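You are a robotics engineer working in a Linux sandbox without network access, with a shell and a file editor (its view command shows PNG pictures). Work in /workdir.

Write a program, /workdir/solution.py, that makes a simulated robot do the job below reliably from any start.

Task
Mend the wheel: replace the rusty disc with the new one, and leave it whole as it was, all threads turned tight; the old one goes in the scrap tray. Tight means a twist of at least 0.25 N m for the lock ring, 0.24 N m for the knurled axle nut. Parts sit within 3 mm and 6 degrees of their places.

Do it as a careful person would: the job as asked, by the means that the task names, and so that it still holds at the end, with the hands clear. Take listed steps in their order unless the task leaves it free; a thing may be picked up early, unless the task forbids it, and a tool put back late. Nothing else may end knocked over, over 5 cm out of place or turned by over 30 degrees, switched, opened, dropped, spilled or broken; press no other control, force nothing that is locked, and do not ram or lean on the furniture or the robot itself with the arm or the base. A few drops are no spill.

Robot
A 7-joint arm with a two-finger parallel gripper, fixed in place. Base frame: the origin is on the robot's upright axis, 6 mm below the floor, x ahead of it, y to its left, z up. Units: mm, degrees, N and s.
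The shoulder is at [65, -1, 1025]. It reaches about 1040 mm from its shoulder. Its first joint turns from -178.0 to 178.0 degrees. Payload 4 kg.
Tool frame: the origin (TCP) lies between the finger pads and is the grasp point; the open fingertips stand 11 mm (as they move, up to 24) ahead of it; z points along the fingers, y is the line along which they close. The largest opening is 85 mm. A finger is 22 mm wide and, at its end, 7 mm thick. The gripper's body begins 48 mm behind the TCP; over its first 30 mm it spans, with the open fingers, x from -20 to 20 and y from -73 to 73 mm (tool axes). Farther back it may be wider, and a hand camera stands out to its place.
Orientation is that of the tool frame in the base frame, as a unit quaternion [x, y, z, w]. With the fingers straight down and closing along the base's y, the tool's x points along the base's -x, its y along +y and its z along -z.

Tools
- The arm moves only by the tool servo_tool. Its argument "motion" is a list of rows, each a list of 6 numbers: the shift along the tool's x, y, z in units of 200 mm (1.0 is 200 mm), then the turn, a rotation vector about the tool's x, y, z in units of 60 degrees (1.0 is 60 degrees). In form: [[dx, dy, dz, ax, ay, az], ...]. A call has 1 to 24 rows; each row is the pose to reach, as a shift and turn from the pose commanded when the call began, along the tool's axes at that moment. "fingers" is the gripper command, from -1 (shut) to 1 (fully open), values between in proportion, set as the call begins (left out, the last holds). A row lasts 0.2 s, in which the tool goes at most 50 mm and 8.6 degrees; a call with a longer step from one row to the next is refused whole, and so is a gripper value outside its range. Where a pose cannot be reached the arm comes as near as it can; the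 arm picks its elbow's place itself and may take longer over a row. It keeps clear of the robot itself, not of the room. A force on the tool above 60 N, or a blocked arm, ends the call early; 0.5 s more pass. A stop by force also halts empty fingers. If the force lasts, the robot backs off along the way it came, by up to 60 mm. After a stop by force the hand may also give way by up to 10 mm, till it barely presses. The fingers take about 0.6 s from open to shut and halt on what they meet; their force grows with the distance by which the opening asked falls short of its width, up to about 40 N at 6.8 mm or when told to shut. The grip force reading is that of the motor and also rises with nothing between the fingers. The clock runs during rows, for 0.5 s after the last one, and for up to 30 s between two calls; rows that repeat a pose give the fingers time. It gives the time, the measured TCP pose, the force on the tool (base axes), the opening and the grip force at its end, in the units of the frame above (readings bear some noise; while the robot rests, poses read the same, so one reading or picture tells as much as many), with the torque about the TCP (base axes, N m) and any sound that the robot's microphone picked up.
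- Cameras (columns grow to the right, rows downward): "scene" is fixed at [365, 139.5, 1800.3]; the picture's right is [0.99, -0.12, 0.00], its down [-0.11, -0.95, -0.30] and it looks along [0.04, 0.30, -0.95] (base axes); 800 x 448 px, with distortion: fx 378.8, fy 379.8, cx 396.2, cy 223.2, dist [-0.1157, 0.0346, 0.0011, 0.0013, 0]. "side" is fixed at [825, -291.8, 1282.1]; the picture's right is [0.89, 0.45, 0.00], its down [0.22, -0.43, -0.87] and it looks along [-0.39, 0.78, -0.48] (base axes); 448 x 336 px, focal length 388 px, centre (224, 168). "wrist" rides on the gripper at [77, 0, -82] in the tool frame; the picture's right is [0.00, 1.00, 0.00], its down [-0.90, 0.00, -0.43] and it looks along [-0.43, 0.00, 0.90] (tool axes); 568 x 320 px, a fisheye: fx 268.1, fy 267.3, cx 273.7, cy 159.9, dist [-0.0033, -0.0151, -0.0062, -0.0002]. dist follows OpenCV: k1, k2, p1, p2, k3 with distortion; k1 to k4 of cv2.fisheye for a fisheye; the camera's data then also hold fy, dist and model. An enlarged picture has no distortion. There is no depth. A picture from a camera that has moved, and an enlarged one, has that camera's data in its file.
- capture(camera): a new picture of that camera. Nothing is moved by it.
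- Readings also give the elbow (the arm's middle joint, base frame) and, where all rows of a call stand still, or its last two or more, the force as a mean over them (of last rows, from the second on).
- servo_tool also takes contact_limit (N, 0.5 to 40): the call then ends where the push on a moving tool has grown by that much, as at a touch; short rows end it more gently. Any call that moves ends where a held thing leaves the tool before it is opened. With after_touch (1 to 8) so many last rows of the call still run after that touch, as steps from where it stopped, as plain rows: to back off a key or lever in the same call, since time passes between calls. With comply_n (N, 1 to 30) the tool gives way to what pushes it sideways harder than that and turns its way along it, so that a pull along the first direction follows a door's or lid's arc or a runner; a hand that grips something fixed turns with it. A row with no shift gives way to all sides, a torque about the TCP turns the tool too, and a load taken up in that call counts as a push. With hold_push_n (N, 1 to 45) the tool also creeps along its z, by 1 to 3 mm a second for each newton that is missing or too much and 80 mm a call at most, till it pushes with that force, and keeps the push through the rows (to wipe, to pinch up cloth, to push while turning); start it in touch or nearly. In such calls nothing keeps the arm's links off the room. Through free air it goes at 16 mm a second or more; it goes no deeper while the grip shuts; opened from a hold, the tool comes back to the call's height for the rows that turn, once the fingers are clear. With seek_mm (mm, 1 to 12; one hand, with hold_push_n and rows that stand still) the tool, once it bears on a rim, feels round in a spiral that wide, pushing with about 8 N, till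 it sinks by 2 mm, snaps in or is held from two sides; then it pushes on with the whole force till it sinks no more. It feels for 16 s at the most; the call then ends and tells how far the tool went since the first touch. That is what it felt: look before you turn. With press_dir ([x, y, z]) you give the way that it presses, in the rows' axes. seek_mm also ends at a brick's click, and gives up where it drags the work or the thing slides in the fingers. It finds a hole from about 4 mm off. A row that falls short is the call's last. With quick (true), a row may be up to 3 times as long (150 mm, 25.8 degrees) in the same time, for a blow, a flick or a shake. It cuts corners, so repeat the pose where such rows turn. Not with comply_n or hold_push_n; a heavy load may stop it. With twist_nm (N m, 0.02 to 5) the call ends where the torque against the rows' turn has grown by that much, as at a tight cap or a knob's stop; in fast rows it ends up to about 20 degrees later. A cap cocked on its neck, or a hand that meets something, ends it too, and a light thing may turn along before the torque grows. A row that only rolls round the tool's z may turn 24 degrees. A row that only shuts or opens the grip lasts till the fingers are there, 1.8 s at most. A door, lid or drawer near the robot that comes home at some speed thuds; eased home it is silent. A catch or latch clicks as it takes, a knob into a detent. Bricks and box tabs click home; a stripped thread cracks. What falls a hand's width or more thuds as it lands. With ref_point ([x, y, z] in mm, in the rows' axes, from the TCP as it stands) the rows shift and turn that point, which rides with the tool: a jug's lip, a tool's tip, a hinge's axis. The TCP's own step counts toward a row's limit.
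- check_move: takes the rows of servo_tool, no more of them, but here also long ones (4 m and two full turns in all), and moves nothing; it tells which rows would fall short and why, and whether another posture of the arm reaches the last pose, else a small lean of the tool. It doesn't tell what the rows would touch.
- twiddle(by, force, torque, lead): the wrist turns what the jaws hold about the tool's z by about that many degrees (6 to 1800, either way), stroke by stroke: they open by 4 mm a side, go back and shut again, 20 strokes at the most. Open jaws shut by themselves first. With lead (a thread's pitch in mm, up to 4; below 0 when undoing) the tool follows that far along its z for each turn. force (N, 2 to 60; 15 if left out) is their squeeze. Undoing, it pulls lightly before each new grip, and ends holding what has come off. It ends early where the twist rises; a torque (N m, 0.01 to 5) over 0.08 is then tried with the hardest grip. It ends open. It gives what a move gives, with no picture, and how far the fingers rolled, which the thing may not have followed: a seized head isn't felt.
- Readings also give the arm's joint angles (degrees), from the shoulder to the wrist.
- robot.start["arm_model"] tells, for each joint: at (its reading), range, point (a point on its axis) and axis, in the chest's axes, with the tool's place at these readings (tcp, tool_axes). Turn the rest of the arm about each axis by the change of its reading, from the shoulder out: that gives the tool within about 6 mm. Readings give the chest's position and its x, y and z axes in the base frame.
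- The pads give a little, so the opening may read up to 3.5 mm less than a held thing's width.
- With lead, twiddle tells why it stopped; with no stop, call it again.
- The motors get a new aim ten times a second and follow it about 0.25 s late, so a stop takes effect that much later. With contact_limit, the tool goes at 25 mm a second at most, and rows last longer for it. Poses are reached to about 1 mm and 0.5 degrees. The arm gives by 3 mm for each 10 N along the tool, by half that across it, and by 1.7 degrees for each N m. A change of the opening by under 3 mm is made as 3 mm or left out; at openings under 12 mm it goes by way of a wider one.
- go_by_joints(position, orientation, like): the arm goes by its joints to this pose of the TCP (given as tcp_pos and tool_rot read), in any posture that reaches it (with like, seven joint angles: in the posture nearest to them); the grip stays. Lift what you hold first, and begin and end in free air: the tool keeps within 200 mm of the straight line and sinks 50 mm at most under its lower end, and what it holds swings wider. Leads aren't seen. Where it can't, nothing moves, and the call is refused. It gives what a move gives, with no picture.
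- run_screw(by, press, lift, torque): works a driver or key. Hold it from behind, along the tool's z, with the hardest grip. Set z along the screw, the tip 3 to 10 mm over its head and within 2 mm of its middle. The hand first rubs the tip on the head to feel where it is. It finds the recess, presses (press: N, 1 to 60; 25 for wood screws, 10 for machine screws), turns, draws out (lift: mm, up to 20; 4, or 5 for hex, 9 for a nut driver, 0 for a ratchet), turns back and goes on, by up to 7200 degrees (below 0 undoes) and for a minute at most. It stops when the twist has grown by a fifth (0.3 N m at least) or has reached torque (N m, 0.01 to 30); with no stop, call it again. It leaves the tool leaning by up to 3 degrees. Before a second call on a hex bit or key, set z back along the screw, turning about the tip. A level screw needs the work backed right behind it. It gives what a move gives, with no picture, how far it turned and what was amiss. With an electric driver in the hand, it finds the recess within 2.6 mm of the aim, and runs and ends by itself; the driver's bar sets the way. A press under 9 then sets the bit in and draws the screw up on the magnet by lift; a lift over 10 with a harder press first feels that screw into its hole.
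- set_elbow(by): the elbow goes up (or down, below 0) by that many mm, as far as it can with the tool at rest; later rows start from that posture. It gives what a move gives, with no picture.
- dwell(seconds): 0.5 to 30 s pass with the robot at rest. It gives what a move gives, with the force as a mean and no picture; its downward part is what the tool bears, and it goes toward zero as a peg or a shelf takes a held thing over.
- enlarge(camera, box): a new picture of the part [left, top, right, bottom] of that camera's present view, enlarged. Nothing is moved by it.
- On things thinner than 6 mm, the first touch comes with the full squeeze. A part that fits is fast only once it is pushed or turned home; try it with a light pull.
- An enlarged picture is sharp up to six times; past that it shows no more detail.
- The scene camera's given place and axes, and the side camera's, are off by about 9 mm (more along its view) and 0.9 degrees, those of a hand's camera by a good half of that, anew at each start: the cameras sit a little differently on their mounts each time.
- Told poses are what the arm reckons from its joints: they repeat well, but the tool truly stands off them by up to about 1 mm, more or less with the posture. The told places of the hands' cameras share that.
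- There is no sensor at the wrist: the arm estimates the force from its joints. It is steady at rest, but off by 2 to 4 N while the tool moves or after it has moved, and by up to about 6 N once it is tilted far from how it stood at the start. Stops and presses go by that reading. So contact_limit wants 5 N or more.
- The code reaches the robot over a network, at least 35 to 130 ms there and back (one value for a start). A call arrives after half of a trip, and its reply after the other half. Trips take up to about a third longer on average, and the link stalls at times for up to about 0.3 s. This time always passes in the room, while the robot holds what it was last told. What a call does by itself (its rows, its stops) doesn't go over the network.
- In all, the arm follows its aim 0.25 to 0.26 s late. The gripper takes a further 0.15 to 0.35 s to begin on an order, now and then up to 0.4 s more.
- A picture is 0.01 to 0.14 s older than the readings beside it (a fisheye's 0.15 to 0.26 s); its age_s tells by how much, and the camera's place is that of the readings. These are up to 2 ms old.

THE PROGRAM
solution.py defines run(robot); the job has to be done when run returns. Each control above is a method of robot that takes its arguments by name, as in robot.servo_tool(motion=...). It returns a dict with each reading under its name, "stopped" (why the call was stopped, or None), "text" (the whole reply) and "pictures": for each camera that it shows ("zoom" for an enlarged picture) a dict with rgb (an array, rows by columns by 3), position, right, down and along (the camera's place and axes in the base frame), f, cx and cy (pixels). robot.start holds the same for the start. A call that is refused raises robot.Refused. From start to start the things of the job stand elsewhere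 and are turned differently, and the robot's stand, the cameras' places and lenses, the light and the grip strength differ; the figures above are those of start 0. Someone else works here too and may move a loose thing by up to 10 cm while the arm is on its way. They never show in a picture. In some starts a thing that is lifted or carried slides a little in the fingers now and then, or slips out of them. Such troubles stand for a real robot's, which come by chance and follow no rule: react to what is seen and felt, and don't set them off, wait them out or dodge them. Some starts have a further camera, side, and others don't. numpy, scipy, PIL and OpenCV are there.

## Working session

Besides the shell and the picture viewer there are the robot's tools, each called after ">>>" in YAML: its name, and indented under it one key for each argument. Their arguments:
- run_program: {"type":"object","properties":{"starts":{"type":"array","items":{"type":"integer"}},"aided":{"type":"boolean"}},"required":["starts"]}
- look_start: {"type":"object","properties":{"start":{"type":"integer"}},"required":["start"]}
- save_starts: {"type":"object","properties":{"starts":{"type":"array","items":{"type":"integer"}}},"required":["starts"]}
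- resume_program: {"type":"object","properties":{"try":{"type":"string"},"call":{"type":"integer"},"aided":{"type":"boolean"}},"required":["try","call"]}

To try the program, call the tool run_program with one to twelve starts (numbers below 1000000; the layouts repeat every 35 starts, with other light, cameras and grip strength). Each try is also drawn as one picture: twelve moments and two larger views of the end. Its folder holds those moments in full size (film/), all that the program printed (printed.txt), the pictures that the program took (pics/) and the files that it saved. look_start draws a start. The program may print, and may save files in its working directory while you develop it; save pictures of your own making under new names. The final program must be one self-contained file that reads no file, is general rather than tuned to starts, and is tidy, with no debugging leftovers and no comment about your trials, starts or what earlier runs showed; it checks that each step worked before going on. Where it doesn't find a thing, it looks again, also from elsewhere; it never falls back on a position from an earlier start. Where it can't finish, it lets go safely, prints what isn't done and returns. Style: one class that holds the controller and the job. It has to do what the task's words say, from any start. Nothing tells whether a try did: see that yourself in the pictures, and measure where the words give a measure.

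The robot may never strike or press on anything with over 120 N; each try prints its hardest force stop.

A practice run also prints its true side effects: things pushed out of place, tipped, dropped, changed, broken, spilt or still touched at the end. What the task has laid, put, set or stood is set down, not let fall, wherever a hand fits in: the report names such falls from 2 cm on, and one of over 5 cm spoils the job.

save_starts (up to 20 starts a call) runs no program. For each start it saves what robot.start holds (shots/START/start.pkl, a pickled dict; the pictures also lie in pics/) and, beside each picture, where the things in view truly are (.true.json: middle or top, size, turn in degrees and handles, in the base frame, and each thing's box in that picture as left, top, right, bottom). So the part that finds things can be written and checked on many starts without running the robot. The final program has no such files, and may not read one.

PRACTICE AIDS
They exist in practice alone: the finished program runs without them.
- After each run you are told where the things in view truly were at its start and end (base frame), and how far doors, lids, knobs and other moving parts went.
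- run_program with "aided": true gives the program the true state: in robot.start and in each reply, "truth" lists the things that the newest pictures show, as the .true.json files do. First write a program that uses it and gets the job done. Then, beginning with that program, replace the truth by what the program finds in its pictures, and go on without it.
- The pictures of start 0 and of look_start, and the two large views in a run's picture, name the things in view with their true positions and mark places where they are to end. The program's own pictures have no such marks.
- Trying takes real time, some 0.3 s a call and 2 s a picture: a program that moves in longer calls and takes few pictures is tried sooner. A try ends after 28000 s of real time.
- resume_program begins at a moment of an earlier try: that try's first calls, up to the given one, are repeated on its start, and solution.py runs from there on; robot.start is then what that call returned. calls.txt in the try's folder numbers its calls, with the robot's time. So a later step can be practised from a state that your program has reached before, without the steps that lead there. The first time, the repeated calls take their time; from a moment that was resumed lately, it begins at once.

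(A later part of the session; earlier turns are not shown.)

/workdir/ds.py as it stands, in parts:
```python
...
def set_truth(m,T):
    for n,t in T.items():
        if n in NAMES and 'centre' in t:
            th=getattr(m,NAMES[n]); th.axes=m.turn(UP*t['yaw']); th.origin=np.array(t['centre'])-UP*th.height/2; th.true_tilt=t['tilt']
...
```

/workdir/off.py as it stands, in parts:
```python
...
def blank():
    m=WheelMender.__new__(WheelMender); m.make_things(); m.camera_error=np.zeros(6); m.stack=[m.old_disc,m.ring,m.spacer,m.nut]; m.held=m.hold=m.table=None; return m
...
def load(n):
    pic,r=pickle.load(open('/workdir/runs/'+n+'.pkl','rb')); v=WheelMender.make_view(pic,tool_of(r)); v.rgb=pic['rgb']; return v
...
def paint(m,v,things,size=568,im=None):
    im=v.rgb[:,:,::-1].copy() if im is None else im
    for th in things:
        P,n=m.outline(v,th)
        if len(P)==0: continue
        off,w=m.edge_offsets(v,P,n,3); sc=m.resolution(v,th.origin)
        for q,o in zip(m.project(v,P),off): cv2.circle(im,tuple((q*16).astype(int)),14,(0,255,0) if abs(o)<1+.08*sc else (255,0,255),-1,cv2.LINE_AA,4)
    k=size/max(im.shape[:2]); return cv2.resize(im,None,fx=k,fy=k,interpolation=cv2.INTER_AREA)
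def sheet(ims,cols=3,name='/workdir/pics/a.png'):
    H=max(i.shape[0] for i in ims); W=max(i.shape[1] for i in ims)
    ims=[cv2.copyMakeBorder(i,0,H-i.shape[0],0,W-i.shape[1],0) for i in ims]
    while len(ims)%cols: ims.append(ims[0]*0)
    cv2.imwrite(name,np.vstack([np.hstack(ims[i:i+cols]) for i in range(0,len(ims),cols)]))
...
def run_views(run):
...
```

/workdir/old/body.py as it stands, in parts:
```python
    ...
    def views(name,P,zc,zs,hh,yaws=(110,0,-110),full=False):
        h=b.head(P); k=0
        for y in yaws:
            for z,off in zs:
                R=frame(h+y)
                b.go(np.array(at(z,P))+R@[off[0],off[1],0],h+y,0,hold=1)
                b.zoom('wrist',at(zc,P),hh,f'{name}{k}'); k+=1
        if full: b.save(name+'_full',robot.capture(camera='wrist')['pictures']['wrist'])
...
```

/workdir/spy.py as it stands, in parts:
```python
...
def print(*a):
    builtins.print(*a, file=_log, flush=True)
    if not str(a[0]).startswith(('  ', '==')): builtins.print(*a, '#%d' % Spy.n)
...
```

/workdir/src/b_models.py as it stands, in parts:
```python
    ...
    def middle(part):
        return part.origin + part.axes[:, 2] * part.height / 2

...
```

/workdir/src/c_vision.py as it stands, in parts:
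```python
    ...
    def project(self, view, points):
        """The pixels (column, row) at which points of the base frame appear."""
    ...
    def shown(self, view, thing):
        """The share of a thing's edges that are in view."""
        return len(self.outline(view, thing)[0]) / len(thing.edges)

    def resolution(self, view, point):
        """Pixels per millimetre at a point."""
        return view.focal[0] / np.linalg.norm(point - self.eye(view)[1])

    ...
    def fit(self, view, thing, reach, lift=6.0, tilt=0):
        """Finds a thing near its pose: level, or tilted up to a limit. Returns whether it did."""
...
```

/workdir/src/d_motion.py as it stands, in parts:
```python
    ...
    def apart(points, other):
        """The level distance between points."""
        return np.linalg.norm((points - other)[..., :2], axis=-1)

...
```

```bash
cd /workdir && cat src/g_axle.py src/h_job.py; cat mk.sh body.py body_drop.py spy.py
```

```text
    # ---------------------------------------------------------------- work on the axle

    def look_at_wheel(self):
        """Fits the wheel afresh, from where the hand is; returns the view."""
        view = self.look(self.wheel.origin + UP * 80, 80)
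        if not self.fit_wheel(view, self.wheel.origin):
            self.wheel.lost = True
            raise self.Mishap("the wheel is not where it was")
        return view

    def measure(self, part, doubt):
        """Looks at the wheel, and at the level of a part on it, known to within the doubt."""
        view = self.look_at_wheel()
        if part.radius < 60:
            view = self.look(self.middle(part), part.radius + 10 + doubt, settle=False)
        if not self.fit(view, part, doubt) or self.apart(part.origin, self.wheel.origin) > 2.5:
            self.stack.remove(part)
            part.lost = True
            raise self.Mishap(f"the {part.name} was not seen on the axle")
        part.level = part.origin[2] - self.wheel.origin[2]
        print("== level", part.name, round(part.level, 2), (part.origin - self.wheel.origin)[:2], round(self.bearing(self.wheel.axes[:, 0]), 1), round(self.bearing(part.axes[:, 0]), 1))
        self.place_stack()

    def axle_grip(self, part):
        return self.grip_point(part, self.attitude(0))

    def grip_on_axle(self, part, turn):
        """Grips a part on the axle, centred on what the camera sees, with the wrist so turned."""
        yaw = self.heading(self.wheel.origin) + turn
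        if np.linalg.norm(self.aim.origin - self.axle_grip(part)) > 8:
            self.set_opening(85)
            self.travel(self.wheel.origin, yaw)
            self.measure(part, 6)
            self.set_opening(part.width + 14)
            self.move(self.wheel.origin + UP * (AXLE_TIP + 25))
            if not self.feel(self.axle_grip(part) + UP * 2, step=5):
                raise self.Mishap(f"the fingers met something on their way to the {part.name}")
        else:
            self.roll(yaw - self.aim.yaw)
        self.measure(part, 2.5)
        self.move(self.axle_grip(part), yaw, 0.0, step=3)
        self.grip(part)

    def take_off(self, part):
        """Undoes the top part of the stack, if it is threaded, and lifts it off the axle."""
        lead = part.pitch * 2 * SWING / 360
        for _ in range(14):
            self.grip_on_axle(part, -SWING if part.pitch else 0)
            if part.pitch:
                self.roll(2 * SWING, rise=lead)
            part.level += lead
            if part.level > part.seat + part.thread - 1:
                here = self.aim.origin
                if self.move(here + UP * 7, step=1, contact_limit=TOUCH if part.pitch else 14):
                    self.stack.remove(part)
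                    self.rise()
                    return
                self.move(here)
            self.release()
        raise self.Mishap(f"the {part.name} does not come off")

    def wriggle(self, twist):
        """Eases the held part over an edge: a light push, in small circles and twists."""
        aim, phase = self.aim, np.linspace(0, np.pi, 21)[1:]
        circles = 1.2 * np.sin(phase) * np.exp(5j * phase)
        self.follow(np.r_[aim.origin, aim.yaw, aim.lean] + np.c_[
            circles.real, circles.imag, -1.5 - phase / 2, twist * np.sin(2 * phase), 0 * phase])

    def put_on(self, part):
        """Lowers the held part over the axle, to its seat or to the start of its thread."""
        wheel, disc = self.wheel, part.radius > 60
        if -self.hold.axes[2, 2] < np.cos(np.radians(7)):
            self.park(part)
            self.pick_up(part)
        yaw = self.heading(wheel.origin) - 45 * disc
        if disc:
            spin = self.bearing(part.axes[:, 0]) + yaw - self.aim.yaw
            yaw += self.wrap(self.bearing(wheel.axes[:, 0]) - spin, 60)
        hover = UP * (AXLE_TIP + 12)
        self.travel(wheel.origin + hover + self.attitude(yaw)
                    @ (([-70, 70, 0] if disc else [-25, 0, 0]) - self.hold.origin), yaw)
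        print("== hold before", self.hold.origin, self.upright_lean())
        if not self.look_at_held() or -self.hold.axes[2, 2] < np.cos(np.radians(12)):
            self.park(part)
            raise self.Mishap(f"the {part.name} did not sit well in the fingers")
        print("== hold after", self.hold.origin, self.upright_lean(), self.hold.axes[1, 2])
        self.look_at_wheel()
        print("== wheel", wheel.origin, self.bearing(wheel.axes[:, 0]))
        if disc:
            yaw += self.wrap(self.bearing(wheel.axes[:, 0]) - self.bearing(part.axes[:, 0]), 60)
        lean = self.upright_lean()
        centred = wheel.origin - self.attitude(yaw, lean) @ self.hold.origin
        self.move(centred + hover, yaw, lean, step=20)
        entry = part.seat + part.thread
        lowest = max(entry - 2.5, wheel.origin[2] + AXLE_TIP - PALM - centred[2])
        self.feel(centred + UP * (lowest + 9), step=3)
        for wriggles_left in (2, 1, 0):
            self.feel(centred + UP * lowest, step=1.5)
            print("== depth", part.name, round(part.origin[2] - wheel.origin[2], 1), round(lowest, 1))
            if part.origin[2] - wheel.origin[2] < max(entry + 2.5, lowest + 1.5):
                break
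            if not wriggles_left:
                raise self.Mishap(f"the {part.name} did not go down the axle")
            self.wriggle(3.0 * disc)
        self.release()
        self.stack.append(part)
        part.level = entry
        if disc:
            self.move(wheel.origin + UP * 160, lean=0.0, step=25)
        else:
            self.move(self.axle_grip(part), lean=0.0)
        self.measure(part, 3)
        if part.level > entry + 1.5:
            raise self.Mishap(f"the {part.name} has not gone home")

    def tighten(self, part):
        """Screws a part down, stroke by stroke, till it is on its seat and resists the turn."""
        lead, at_seat = part.pitch * 2 * SWING / 360, 0
        for _ in range(16):
            self.grip_on_axle(part, SWING)
            left = part.level - part.seat
            at_seat += left < 1
            if left > lead + 0.9:
                free = self.roll(-2 * SWING, rise=-lead, twist_nm=TIGHT)
            else:
                free = all(self.roll(-0.6 * SWING, rise=-0.3 * min(lead, max(left, 0)), step=4.5,
                                     twist_nm=TIGHT) for _ in range(3))
            firm = not free and not self.roll(-24, step=2, twist_nm=TIGHT - 0.05)
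            part.level = max(part.seat, part.origin[2] - self.wheel.origin[2])
            self.release()
            if firm or at_seat == 3:
                self.measure(part, 2.5)
                if part.level < part.seat + 1.2:
                    return
        raise self.Mishap(f"the {part.name} does not get tight")

    # ---------------------------------------------------------------- the job

    def back_off(self):
        """Gets the hand clear; a part that is still on the axle is left there."""
        self.adopt_pose()
        if self.held in self.stack:
            self.release()
        elif not self.held:
            self.set_opening(self.tool.opening + 14)
        if self.wheel.origin is not None:
            self.rise()

    def insist(self, step, *arguments):
        """Does a step, afresh after each mishap; whatever was lost is looked for first."""
        for attempt in range(1, ATTEMPTS + 1):
            try:
                if attempt > 1:
                    self.back_off()
                for thing in self.things:
                    if thing.lost and self.table:
                        self.locate(thing)
                return step(*arguments)
            except (self.Mishap, self.robot.Refused) as mishap:
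                if attempt == ATTEMPTS:
                    raise
                print(f"Trying again: {mishap}.")

    def fetch(self, part):
        if part in self.stack:
            self.take_off(part)
        elif not self.held:
            self.pick_up(part)

    def remove(self, part):
        self.fetch(part)
        self.park(part)

    def scrap(self, disc):
        self.fetch(disc)
        self.set_down(disc, self.tray.origin + UP * 4)
        self.locate(self.tray)
        x, y, z = (disc.origin - self.tray.origin) @ self.tray.axes
        print("== in tray", x, y, z, self.tilt(disc))
        if max(abs(x), abs(y)) > 25 or z > 10 or self.tilt(disc) > 6:
            raise self.Mishap(f"the {disc.name} is not in the tray")

    def refit(self, part):
        if part not in self.stack or part.level > part.seat + part.thread + 1.5:
            self.fetch(part)
            self.put_on(part)
        if part.pitch:
            self.tighten(part)

    def withdraw(self):
        """Puts down whatever is held, at worst right where the hand is, and takes the hand away."""
        for last_resort in (False, False, True):
            with suppress(self.Mishap, self.robot.Refused):
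                self.back_off()
                if self.held and last_resort:
                    self.feel(np.r_[self.aim.origin[:2], self.wheel.origin[2]])
                    self.release()
                elif self.held:
                    self.park(self.held)
                if self.table:
                    self.rise()
                    self.travel(self.aim.origin + UP * 50, self.aim.yaw)
                return

    def mend(self):
        """Does the whole job, or says what is left of it."""
        steps = [("find the wheel, the new disc and the tray", self.survey),
                 ("take off the axle nut", self.remove, self.nut),
                 ("take off the spacer", self.remove, self.spacer),
                 ("take off the lock ring", self.remove, self.ring),
                 ("lay the rusty disc in the scrap tray", self.scrap, self.old_disc),
                 ("fit the new disc", self.refit, self.new_disc),
                 ("screw the lock ring tight", self.refit, self.ring),
                 ("put the spacer back", self.refit, self.spacer),
                 ("screw the axle nut tight", self.refit, self.nut)]
        try:
            while steps:
                self.insist(*steps[0][1:])
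                del steps[0]
            print("The wheel is mended.")
        except (self.Mishap, self.robot.Refused, LookupError, ValueError) as reason:
            print(f"Stopped: {reason}. Not done: {'; '.join(step[0] for step in steps)}.")
        self.withdraw()
#!/bin/sh
cd /workdir && cat src/[a-y]_*.py spy.py ${1:-body.py} > solution.py && python3 -c "import ast;ast.parse(open('solution.py').read())"

def run(robot):
    import traceback
    spy = Spy(robot); m = WheelMender(spy); spy.m = m
    try:
        m.mend()
    except Exception as e:
        print(traceback.format_exc()); print('FAILED', e)
    print('  cpu', _time.process_time(), 'cal', m.camera_error)
    pickle.dump((m.camera_error, [(t.axes, t.origin) for t in m.things]), open('state.pkl', 'wb'))
    pickle.dump(spy.views, open('views.pkl', 'wb'))
    for t in spy.truth.values(): print('  ', t)

class Dropper:
    """practice only: lets the held part go at a random row of a carry"""
    def __init__(s, spy):
        s.spy = spy; s.start = spy.start; s.Refused = spy.Refused; s.m = None; s.plan = {}
        s.rng = np.random.default_rng(int(abs(np.sum(spy.start['pictures']['scene']['position'])) * 10) + SALT)
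    def __getattr__(s, name): return getattr(s.spy, name)
    def servo_tool(s, **kw):
        m = s.m
        if m and m.held and m.held not in m.stack and set(kw) == {'motion'}:
            key = m.held.name, m.new_disc in m.stack
            if key not in s.plan:
                s.plan[key] = int(s.rng.integers(*((4, 30) if key[1] else (2, 22)))) if s.rng.random() < (P_DISC if m.held.radius > 60 else P_SMALL) else 10 ** 6
            rows = np.array(kw['motion']); k = s.plan[key]; s.plan[key] -= len(rows)
            if k < len(rows):
                s.plan[key] = 10 ** 6
                if k: s.spy.servo_tool(motion=rows[:k].tolist())
                a = rows[k - 1] if k else np.zeros(6); R = Rotation.from_rotvec(a[3:] * 60, degrees=True)
                rest = [np.r_[R.inv().apply(r[:3] - a[:3]), (R.inv() * Rotation.from_rotvec(r[3:] * 60, degrees=True)).as_rotvec(degrees=True) / 60].tolist() for r in rows[k:k + 4]]
                s.spy.servo_tool(motion=rest, fingers=float((m.hold.width + 7) / 42.5 - 1))
                r = dict(s.spy.servo_tool(motion=[[0] * 6], fingers=-1.0))
                print('DROP', key, [(t['centre'], t['tilt']) for t in s.spy.truth.values() if t['name'].endswith(m.held.name)], 'wheel', m.wheel.origin.round())
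                r['stopped'] = 'the held thing left the tool'
                return r
        return s.spy.servo_tool(**kw)

SALT, P_SMALL, P_DISC = 0, 0.7, 0.4
def run(robot):
    import traceback
    spy = Spy(robot); d = Dropper(spy); m = WheelMender(d); d.m = m
    try:
        m.mend()
    except Exception as e:
        print(traceback.format_exc()); print('FAILED', e)
    print('  cpu', _time.process_time(), 'cal', m.camera_error)
    pickle.dump((m.camera_error, [(t.axes, t.origin) for t in m.things]), open('state.pkl', 'wb'))
    pickle.dump(spy.views, open('views.pkl', 'wb'))
    for t in spy.truth.values(): print('  ', t)


import pickle, builtins, time as _time
np.set_printoptions(precision=2, suppress=True, linewidth=200)
_log = open('log.txt', 'w')
def print(*a):
    builtins.print(*a, file=_log, flush=True)
    if not str(a[0]).startswith(('  ', '==')): builtins.print(*a, '#%d' % Spy.n)
class Spy:
    n = 0
    def __init__(s, robot):
        s._r = robot; s.start = robot.start; s.Refused = robot.Refused; s.views = []; s.last = None; s.truth = {}
    def __getattr__(s, name):
        f = getattr(s._r, name)
        def call(**kw):
            r = f(**kw); Spy.n += 1
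            for th in r.get('truth', []) or []:
                if 'centre' in th or th['name'] not in s.truth:
                    old = s.truth.get(th['name'], {})
                    if 'centre' in old and np.linalg.norm(np.subtract(old['centre'], th['centre'])) > 1.5: print('    truth', th['name'], th['centre'], th['yaw'], th['tilt'])
                    s.truth[th['name']] = th
            if 'tcp_pos' in r:
                s.last = {k: v for k, v in r.items() if k not in ('pictures', 'truth')}
                if name != 'dwell':
                    R = Rotation.from_quat(r['tool_rot']).as_matrix()
                    o = {k[:7]: (round(v, 2) if isinstance(v, float) else v) for k, v in kw.items() if k not in ('motion', 'position', 'orientation', 'like')}
                    print('  #%d %.0fs' % (s.n, r['time']), r['tcp_pos'], 'y%.1f' % (np.degrees(np.arctan2(R[1, 1], R[0, 1])) + 90), np.degrees(R[:2, 2]).round(1), 'F', r['wrist_force'], 'Tz', r['wrist_torque'][2], 'g', r['grip_width'], r['grip_force'], o if o else '')
                std = ('time', 'tcp_pos', 'tool_rot', 'wrist_force', 'wrist_torque', 'grip_width', 'grip_force', 'joint angles', 'elbow', 'chest', 'joints allow', 'mean force', 'stops so far', 'truth')
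                for l in r['text'].split('\n'):
                    if not l.startswith(std): print('      |', l[:300].split('; the commanded pose')[0])
            for cam, p in (r.get('pictures') or {}).items():
                print('  #%d picture %d %s' % (s.n, len(s.views), cam))
                s.views.append((cam, {k: v for k, v in p.items() if k != 'rgb'}, s.last, r.get('truth')))
            return r
        return call
```

```bash
cd /workdir && cat lg.sh pv.py ds.py; ls runs | tail -20; ./lg.sh 020_start20 120 175
```

```text
#!/bin/sh
# lg.sh run from to
awk -v a=$2 -v b=$3 '{ if (match($0,/^  #[0-9]+/)) n=substr($0,4,RLENGTH-3)+0; if (n>=a && n<=b) print }' /workdir/runs/$1/log.txt | grep -v " picture " | sed -e 's/the force on the tool changed by as much as was asked/touch/' -e 's/  */ /g' | cut -c1-170
# pv.py run:call[,call..] ... -> sheet of the pictures taken at those calls
from off import *
import re
ims=[]
for a in sys.argv[1:]:
    run,calls=a.split(':'); g=run_views(run)
    idx={int(x):int(y) for x,y in re.findall(r'#(\d+) picture (\d+)',open(f'runs/{run}/log.txt').read())}
    want=[]
    for c in calls.split(','):
        lo,hi=(c.split('-')+[c])[:2]; want+=[k for k in idx if int(lo)<=k<=int(hi)]
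    for c in want:
        v=g(idx[c]); k=450/max(v.rgb.shape[:2]); im=cv2.resize(v.rgb[:,:,::-1],None,fx=k,fy=k,interpolation=cv2.INTER_AREA); cv2.putText(im,f'{run[-2:]} #{c} v{idx[c]}',(5,20),0,0.6,(0,255,255),2); ims.append(im)
sheet(ims,min(4,len(ims)))
# labelled samples: (run, view, part name, state of all things)
from off import *
NAMES={'rear scooter wheel':'wheel','new disc':'new_disc','rusty disc':'old_disc','axle spacer':'spacer','lock ring':'ring','knurled axle nut':'nut','scrap tray':'tray'}
def set_truth(m,T):
    for n,t in T.items():
        if n in NAMES and 'centre' in t:
            th=getattr(m,NAMES[n]); th.axes=m.turn(UP*t['yaw']); th.origin=np.array(t['centre'])-UP*th.height/2; th.true_tilt=t['tilt']
def samples(run):
    g=run_views(run); ce=pickle.load(open(f'runs/{run}/state.pkl','rb'))[0]
    if not ce.any(): return
    L=pickle.load(open(f'/workdir/runs/{run}/views.pkl','rb')); T={}
    for k,(cam,p,r,tr) in enumerate(L):
        T.update({t['name']:t for t in tr or [] if 'centre' in t})
        if cam!='zoom': continue
        yield run,k,ce,dict(T),g
if __name__=='__main__':
    out=[]
    for run in sys.argv[2:]:
        for run,k,ce,T,g in samples(run):
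            m=blank(); m.camera_error=ce; set_truth(m,T); v=g(k)
            for n in ('nut','spacer','ring','old_disc','new_disc'):
                th=getattr(m,n)
                if th.origin is None: continue
                c=m.project(v,m.middle(th)); size=th.radius*m.resolution(v,m.middle(th))
                if np.linalg.norm(c-284)>120 or not 75<size<330 or m.shown(v,th)<0.25: continue
                if th.true_tilt>2:
                    out.append((run,k,ce,T,n,None,None,None)); continue
                o=th.origin.copy(); best=None
                for axes in (m.spins(th,3) if th.radius<60 else [th.axes]):
                    th.axes,th.origin=axes,o
                    m.search(v,th,[axes],m.grid((2,2,2),0.5),0.7)
                    f=m.refine([v],th,[2,2,2,1,1,3],(1,0.6,0.4,0.3,0.2)); q=m.match(v,th,np.zeros((1,3)),0.1)[0]
                    if best is None or q>best[0]: best=q,f,th.axes,th.origin
                th.axes,th.origin=best[2:]
                out.append((run,k,ce,T,n,best[2],best[3],(best[0],best[1],best[3]-o)))
    pickle.dump(out,open(sys.argv[1],'wb'))
    for n in ('nut','spacer','ring','old_disc','new_disc'):
        a=np.array([s[7][:2] for s in out if s[4]==n and s[7]]); print(n,len(a),'match',np.percentile(a[:,0],[0,2,10,50,100]),'found',np.percentile(a[:,1],[0,2,10,50,100]))
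018_start10
018_start11
018_start12
018_start13
018_start3
018_start4
018_start8
019_start0
019_start10
019_start11
019_start12
019_start4
020_start14
020_start15
020_start16
020_start17
020_start19
020_start20
020_start21
020_start22
== fit wheel 0.89 [415.91 471.78 816.78] 0.0 0
== fit axle nut 0.9 [415.66 471.51 877.63] 0.0 0
== level axle nut 125.65 [-0.25 -0.26] 11.5 176.7
 #122 196s [415.7, 472.0, 896.6] y247.8 [ 0.1 -0.1] F [0.5, 2.2, -1.3] Tz -0.27 g 45.1 0.0 
 #123 198s [415.4, 472.2, 896.3] y247.8 [ 0.1 -0.1] F [0.6, 1.9, -1.4] Tz -0.21 g 30.8 38.7 {'fingers': -1.0}
 truth knurled axle nut [416.0, 472.0, 879.0] 98.0 0
 #124 203s [415.9, 471.9, 898.0] y217.9 [-0.1 0.1] F [-1.5, 3.6, -1.1] Tz -0.14 g 30.8 38.4 
 truth knurled axle nut [416.0, 472.0, 886.0] 98.0 0
 #125 205s [416.2, 471.5, 905.4] y217.8 [-0. 0.1] F [0.3, 3.8, -2.5] Tz -0.07 g 30.8 37.7 {'contact': 8.0}
 truth knurled axle nut [415.0, 472.0, 907.0] 98.0 0
 #126 206s [415.3, 471.6, 926.2] y217.8 [0. 0.] F [-0.3, 2.0, -1.8] Tz -0.17 g 30.8 39.3 
== pose 1.2 [231.38 581.97 770.65] 134 0
 truth knurled axle nut [296.0, 544.0, 830.0] 44.0 0
 #127 209s [295.9, 543.6, 849.3] y163.6 [-0.2 0.1] F [1.3, 1.5, 0.1] Tz -0.06 g 30.8 38.2 
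 truth knurled axle nut [238.0, 569.0, 752.0] 93.0 180
 #128 210s [253.3, 568.9, 849.6] y143.7 [-0.1 -0.1] F [0.5, 0.7, -0.5] Tz -0.29 g 38.1 0.1 {'fingers': -0.11}
 #129 211s [253.4, 568.8, 849.7] y143.7 [-0.1 -0.1] F [0.2, 0.2, -0.4] Tz -0.32 g 0.0 29.4 {'fingers': -1.0}
DROP ('axle nut', False) [([238.0, 569.0, 752.0], 180)] wheel [416. 472. 745.]
Trying again: the axle nut slipped out of the fingers.
 #130 213s [253.4, 568.8, 849.7] y143.7 [-0.1 -0.1] F [0.3, 0.1, -0.4] Tz -0.32 g 14.1 0.0 {'fingers': -0.67}
 #131 214s [253.4, 568.8, 849.7] y143.7 [-0.1 -0.1] F [0.2, 0.2, -0.3] Tz -0.31 g 85.1 0.1 {'fingers': 1.0}
 #132 216s [252.9, 568.5, 956.0] y191.1 [-0. 0.2] F [-0.4, 3.8, -1.0] Tz -0.07 g 85.1 0.0 
== likely [(0.84, array([238., 566., 755.])), (0.58, array([228., 706., 769.])), (0.54, array([227., 721., 769.])), (0.4, array([369., 438., 818.])), (0.39, array([281., 
== fit axle nut 0.8 [237.93 567.9 753.79] 1.0 210
== pose 3.2 [237.94 567.8 773.12] 148 0
 #136 236s [237.2, 567.8, 849.0] y147.5 [ 0.1 -0. ] F [2.3, 2.0, 0.8] Tz -0.15 g 85.1 0.1 
== fit axle nut 0.6 [237.67 568.68 753.6 ] 1.2 210
Trying again: the axle nut is not where it was.
 #139 239s [238.3, 567.8, 955.8] y192.4 [ 0. -0.1] F [0.2, 2.2, -0.4] Tz 0.06 g 85.1 0.2 
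== likely [(0.85, array([238., 568., 755.])), (0.59, array([221., 709., 769.])), (0.56, array([231., 720., 769.])), (0.39, array([269., 451., 770.])), (0.39, array([289.,
== fit axle nut 0.79 [238.08 568.23 752.96] 1.1 210
== pose 3.3 [238.14 568.11 772.32] 148 0
 #143 260s [238.3, 568.3, 849.2] y147.6 [ 0.1 -0. ] F [1.5, 2.7, 1.9] Tz -0.17 g 85.1 0.1 
== fit axle nut 0.61 [237.48 568.68 753.65] 3.1 210
 #146 264s [238.5, 568.1, 849.3] y147.7 [ 0.1 -0. ] F [1.7, 2.6, 1.4] Tz -0.17 g 46.0 0.0 {'fingers': 0.08}
 #147 264s [236.2, 569.1, 849.1] y147.7 [ 0.1 -0. ] F [2.1, 1.2, 2.1] Tz -0.31 g 46.0 0.1 
 #148 267s [236.3, 569.2, 797.1] y147.7 [ 0.1 -0. ] F [-0.2, 2.7, 0.5] Tz -0.12 g 46.0 0.1 {'contact': 8.0}
== fit axle nut 0.61 [238.1 568.86 752.51] 3.3 210
 #151 270s [236.4, 569.1, 797.2] y147.7 [ 0.1 -0. ] F [0.2, 2.2, 0.4] Tz -0.14 g 46.0 0.0 
 #152 272s [237.1, 569.3, 771.7] y147.7 [ 0.1 -0. ] F [0.7, 1.0, 1.7] Tz -0.23 g 46.0 0.0 {'contact': 8.0}
 #153 274s [236.6, 569.4, 771.7] y147.3 [0. 0.] F [1.0, 1.0, 1.7] Tz -0.22 g 31.7 38.8 {'fingers': -1.0}
 truth knurled axle nut [238.0, 569.0, 767.0] 93.0 180
 #154 276s [237.1, 569.8, 787.0] y147.3 [0. 0.] F [0.4, 1.3, -0.3] Tz -0.08 g 31.7 38.9 {'contact': 14}
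 truth knurled axle nut [234.0, 565.0, 752.0] 89.0 180
 #155 277s [237.2, 569.8, 837.9] y147.3 [0. 0.1] F [-0.8, 1.1, -3.1] Tz -0.21 g 0.0 31.2 
 | stopped in row 5: the held thing left the tool
Trying again: the axle nut slipped out of the fingers.
 #156 278s [237.3, 569.6, 838.2] y147.3 [0. 0.] F [-0.1, 1.1, -3.1] Tz -0.14 g 14.1 0.1 {'fingers': -0.67}
 #157 279s [237.1, 570.2, 849.4] y147.3 [0. 0.1] F [0.7, 1.8, -2.4] Tz -0.25 g 14.1 0.0 
 #158 280s [237.1, 569.5, 849.2] y147.3 [0. 0.1] F [-0.8, 3.2, -1.5] Tz -0.14 g 85.1 0.0 {'fingers': 1.0}
 #159 282s [239.5, 568.6, 955.3] y192.7 [0. 0.] F [-1.4, 3.2, -0.3] Tz 0.0 g 85.1 0.0 
== likely [(0.86, array([238., 565., 739.])), (0.56, array([230., 719., 769.])), (0.53, array([222., 708., 769.])), (0.4, array([288., 408., 755.])), (0.37, array([270., 
== fit axle nut 0.78 [233.75 564.31 753.23] 1.0 210
== pose 3.2 [233.93 564.2 772.65] -17 0
 #163 305s [235.2, 566.0, 876.7] y37.2 [-0.2 0.2] F [-0.2, 3.4, 0.6] Tz 0.02 g 85.1 0.0 
 #164 307s [234.2, 564.3, 849.0] y-17.1 [-0.2 0.1] F [0.4, 1.8, -1.0] Tz -0.15 g 85.1 0.0 
== fit axle nut 0.6 [234.57 564.21 752.83] 1.1 210
Trying again: the axle nut is not where it was.
 #167 311s [233.1, 564.7, 956.0] y-47.3 [0.2 0.1] F [0.9, 0.8, -0.3] Tz -0.07 g 85.1 0.0 
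== likely [(0.85, array([233., 568., 739.])), (0.57, array([231., 709., 768.])), (0.53, array([555., 766., 745.])), (0.43, array([183., 385., 755.])), (0.37, array([573.,
== fit axle nut 0.7 [234.74 564.05 753.09] 1.3 210
== pose 2.8 [234.46 564.21 772.6 ] -32 0
 #171 329s [233.7, 564.0, 849.5] y-32.3 [-0.2 -0.2] F [0.5, 2.3, -0.8] Tz -0.1 g 85.1 0.0 
== fit axle nut 0.61 [234.87 564.04 752.42] 1.1 210
== fit axle nut 0.55 [234.61 564.24 751.94] 0.0 9
 #174 333s [234.4, 564.1, 849.6] y-32.4 [-0. -0.1] F [0.7, 2.0, -1.1] Tz -0.1 g 46.4 0.0 {'fingers': 0.08}
 #175 334s [234.3, 564.1, 849.7] y-32.4 [-0. -0.1] F [0.7, 1.9, -1.2] Tz -0.1 g 46.4 0.0 
```

```bash
cd /workdir && cat off.py; python3 pv.py 020_start20:135-150 020_start19:347-362 && python3 -c "
import cv2; print(cv2.imread('/workdir/pics/a.png').shape)"
```

```text
# offline helpers
import pickle,json,glob,sys,time,numpy as np,cv2
from scipy.spatial.transform import Rotation
np.set_printoptions(precision=2,suppress=True,linewidth=200)
src=''.join(open(f).read() for f in sorted(glob.glob('/workdir/src/[a-y]_*.py')))
exec(compile(src,'core','exec'))
def blank():
    m=WheelMender.__new__(WheelMender); m.make_things(); m.camera_error=np.zeros(6); m.stack=[m.old_disc,m.ring,m.spacer,m.nut]; m.held=m.hold=m.table=None; return m
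def tool_of(r): return Record(axes=Rotation.from_quat(r['tool_rot']).as_matrix(),origin=np.array(r['tcp_pos'],float),opening=r['grip_width'])
def load(n):
    pic,r=pickle.load(open('/workdir/runs/'+n+'.pkl','rb')); v=WheelMender.make_view(pic,tool_of(r)); v.rgb=pic['rgb']; return v
def shot(i,cam='scene'):
    s=pickle.load(open(f'/workdir/shots/{i}/start.pkl','rb')); t={}
    for th in json.load(open(f'/workdir/shots/{i}/pics/000_scene.true.json'))['things']: t.setdefault(th['name'],th)
    v=WheelMender.make_view(s['pictures'][cam],tool_of(s) if cam=='wrist' else None); v.rgb=s['pictures'][cam]['rgb']; return v,t
def paint(m,v,things,size=568,im=None):
    im=v.rgb[:,:,::-1].copy() if im is None else im
    for th in things:
        P,n=m.outline(v,th)
        if len(P)==0: continue
        off,w=m.edge_offsets(v,P,n,3); sc=m.resolution(v,th.origin)
        for q,o in zip(m.project(v,P),off): cv2.circle(im,tuple((q*16).astype(int)),14,(0,255,0) if abs(o)<1+.08*sc else (255,0,255),-1,cv2.LINE_AA,4)
    k=size/max(im.shape[:2]); return cv2.resize(im,None,fx=k,fy=k,interpolation=cv2.INTER_AREA)
def sheet(ims,cols=3,name='/workdir/pics/a.png'):
    H=max(i.shape[0] for i in ims); W=max(i.shape[1] for i in ims)
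    ims=[cv2.copyMakeBorder(i,0,H-i.shape[0],0,W-i.shape[1],0) for i in ims]
    while len(ims)%cols: ims.append(ims[0]*0)
    cv2.imwrite(name,np.vstack([np.hstack(ims[i:i+cols]) for i in range(0,len(ims),cols)]))
def yaw_of(th): return np.degrees(np.arctan2(th.axes[1,0],th.axes[0,0]))
def tilt_of(th): return np.degrees(th.axes[:2,2])
def run_views(run):
    L=pickle.load(open(f'/workdir/runs/{run}/views.pkl','rb'))
    files=sorted(glob.glob(f'/workdir/runs/{run}/pics/*.png')); files=[f for f in files if not f.split('/')[-1].startswith('000_')]
    files.sort(key=lambda f:int(f.split('/')[-1].split('_')[0])); files=files[len(files)-len(L):]
    def get(k):
        cam,p,r,tr=L[k]; p=dict(p,rgb=cv2.imread(files[k])[:,:,::-1].copy())
        v=WheelMender.make_view(p,tool_of(r) if np.linalg.norm(np.array(p['position'])-r['tcp_pos'])<150 else None); v.rgb=p['rgb']; v.truth={t['name']:t for t in tr or []}; v.file=files[k]; v.r=r; return v
    get.n=len(L); return get
(1800, 1800, 3)
```

View /workdir/pics/a.png

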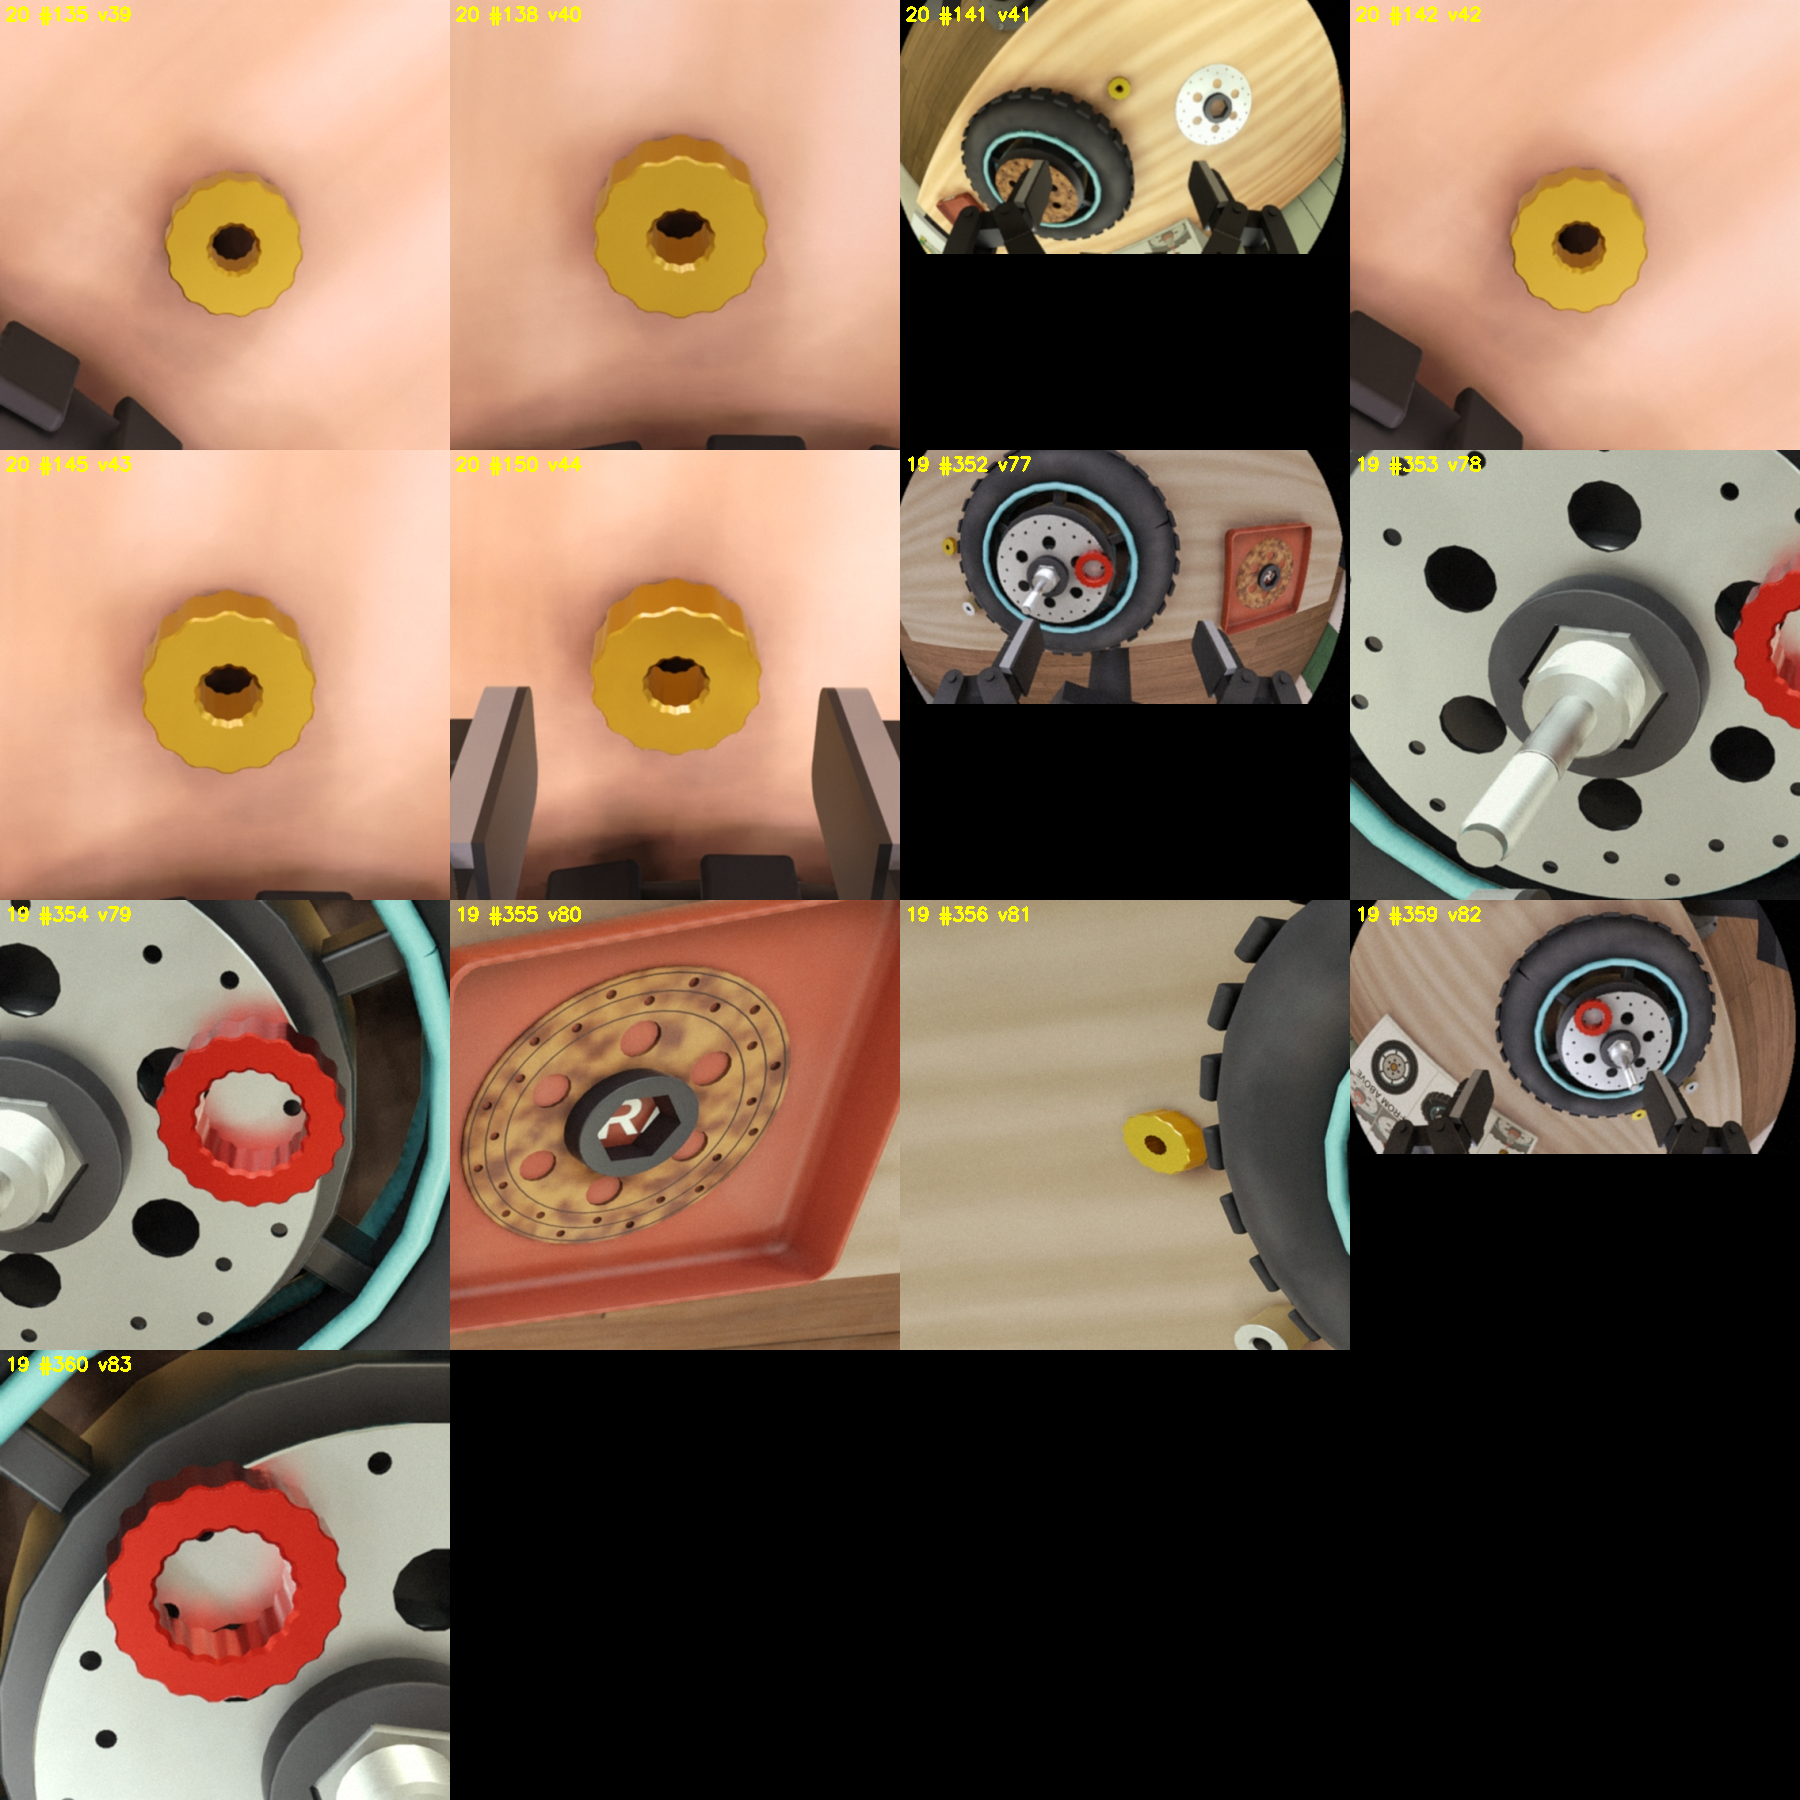

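```bash
cd /workdir && cat > t21.py <<'E'
# t21.py part run:calls ... : free fits from the true middle, painted
from ds import *
import re
def state_at(run,call):
    g=run_views(run); ce=pickle.load(open(f'runs/{run}/state.pkl','rb'))[0]
    idx={int(x):int(y) for x,y in re.findall(r'#(\d+) picture (\d+)',open(f'runs/{run}/log.txt').read())}
    L=pickle.load(open(f'/workdir/runs/{run}/views.pkl','rb')); T={}
    for cam,p,r,tr in L[:idx[call]+1]: T.update({t['name']:t for t in tr or [] if 'centre' in t})
    m=blank(); m.camera_error=ce; set_truth(m,T)
    m.stack=[p for p in (m.old_disc,m.new_disc,m.ring,m.spacer,m.nut) if p.origin is not None and m.apart(p.origin,m.wheel.origin)<4]
    return m,g(idx[call]),L[idx[call]][0]
def calls_of(run,calls):
    idx=[int(x) for x,y in re.findall(r'#(\d+) picture (\d+)',open(f'runs/{run}/log.txt').read())]; want=[]
    for c in calls.split(','):
        lo,hi=(c.split('-')+[c])[:2]; want+=[k for k in idx if int(lo)<=k<=int(hi)]
    return want
if __name__=='__main__':
  ims=[]
  for a in sys.argv[1:]:
    n,run,calls=a.split(':')
    for c in calls_of(run,calls):
        m,v,cam=state_at(run,c); th=getattr(m,n)
        if cam!='zoom' or np.abs(m.project(v,m.middle(th))-284).max()>220: continue
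        true=m.middle(th); th.origin=th.origin+[2,-2,1]
        import off; off.FOUND=0
        m.fit(v,th,12,10,th.steepest); print(run,c,'true tilt',th.true_tilt,'err',m.middle(th)-true,'shown',round(m.shown(v,th),2))
        im=paint(m,v,[th],568); c0=m.project(v,m.middle(th)).astype(int); h=int(1.5*th.radius*m.resolution(v,th.origin))
        im=cv2.resize(cv2.getRectSubPix(im,(2*h,2*h),tuple(map(float,c0))),(450,450),interpolation=cv2.INTER_CUBIC)
        cv2.putText(im,f'{run[-2:]} #{c} {th.score:.2f}',(5,20),0,0.6,(0,255,255),2); ims.append(im)
  sheet(ims,min(4,len(ims)))
E
python3 t21.py nut:020_start20:135-150 ring:020_start19:354-372
```

```text
== fit axle nut 0.81 [237.93 567.9  753.79] 1.0 210
020_start20 135 true tilt 180 err [-0.07 -1.1   1.79] shown 0.79
== fit axle nut 0.57 [237.5  568.75 753.94] 3.1 210
020_start20 138 true tilt 180 err [-0.5  -0.25  1.94] shown 0.78
== fit axle nut 0.79 [238.07 568.23 753.01] 1.1 210
020_start20 142 true tilt 180 err [ 0.07 -0.77  1.01] shown 0.79
== fit axle nut 0.61 [237.48 568.68 753.63] 3.1 210
020_start20 145 true tilt 180 err [-0.52 -0.32  1.63] shown 0.78
== fit axle nut 0.61 [238.1  568.86 752.5 ] 3.4 210
020_start20 150 true tilt 180 err [ 0.1  -0.14  0.5 ] shown 0.77
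== fit lock ring 0.66 [553.59 304.   811.61] 1.0 210
020_start19 354 true tilt 180 err [ 0.59 -0.    1.61] shown 0.78
== fit lock ring 0.6 [552.79 303.61 810.94] 2.4 210
020_start19 360 true tilt 180 err [-0.21 -0.39  0.94] shown 0.78
== fit lock ring 0.59 [552.64 304.95 811.47] 2.0 210
020_start19 364 true tilt 180 err [-0.36  0.95  1.47] shown 0.78
== fit lock ring 0.58 [552.25 304.5  811.66] 2.0 210
020_start19 369 true tilt 180 err [-0.75  0.5   1.66] shown 0.78
```

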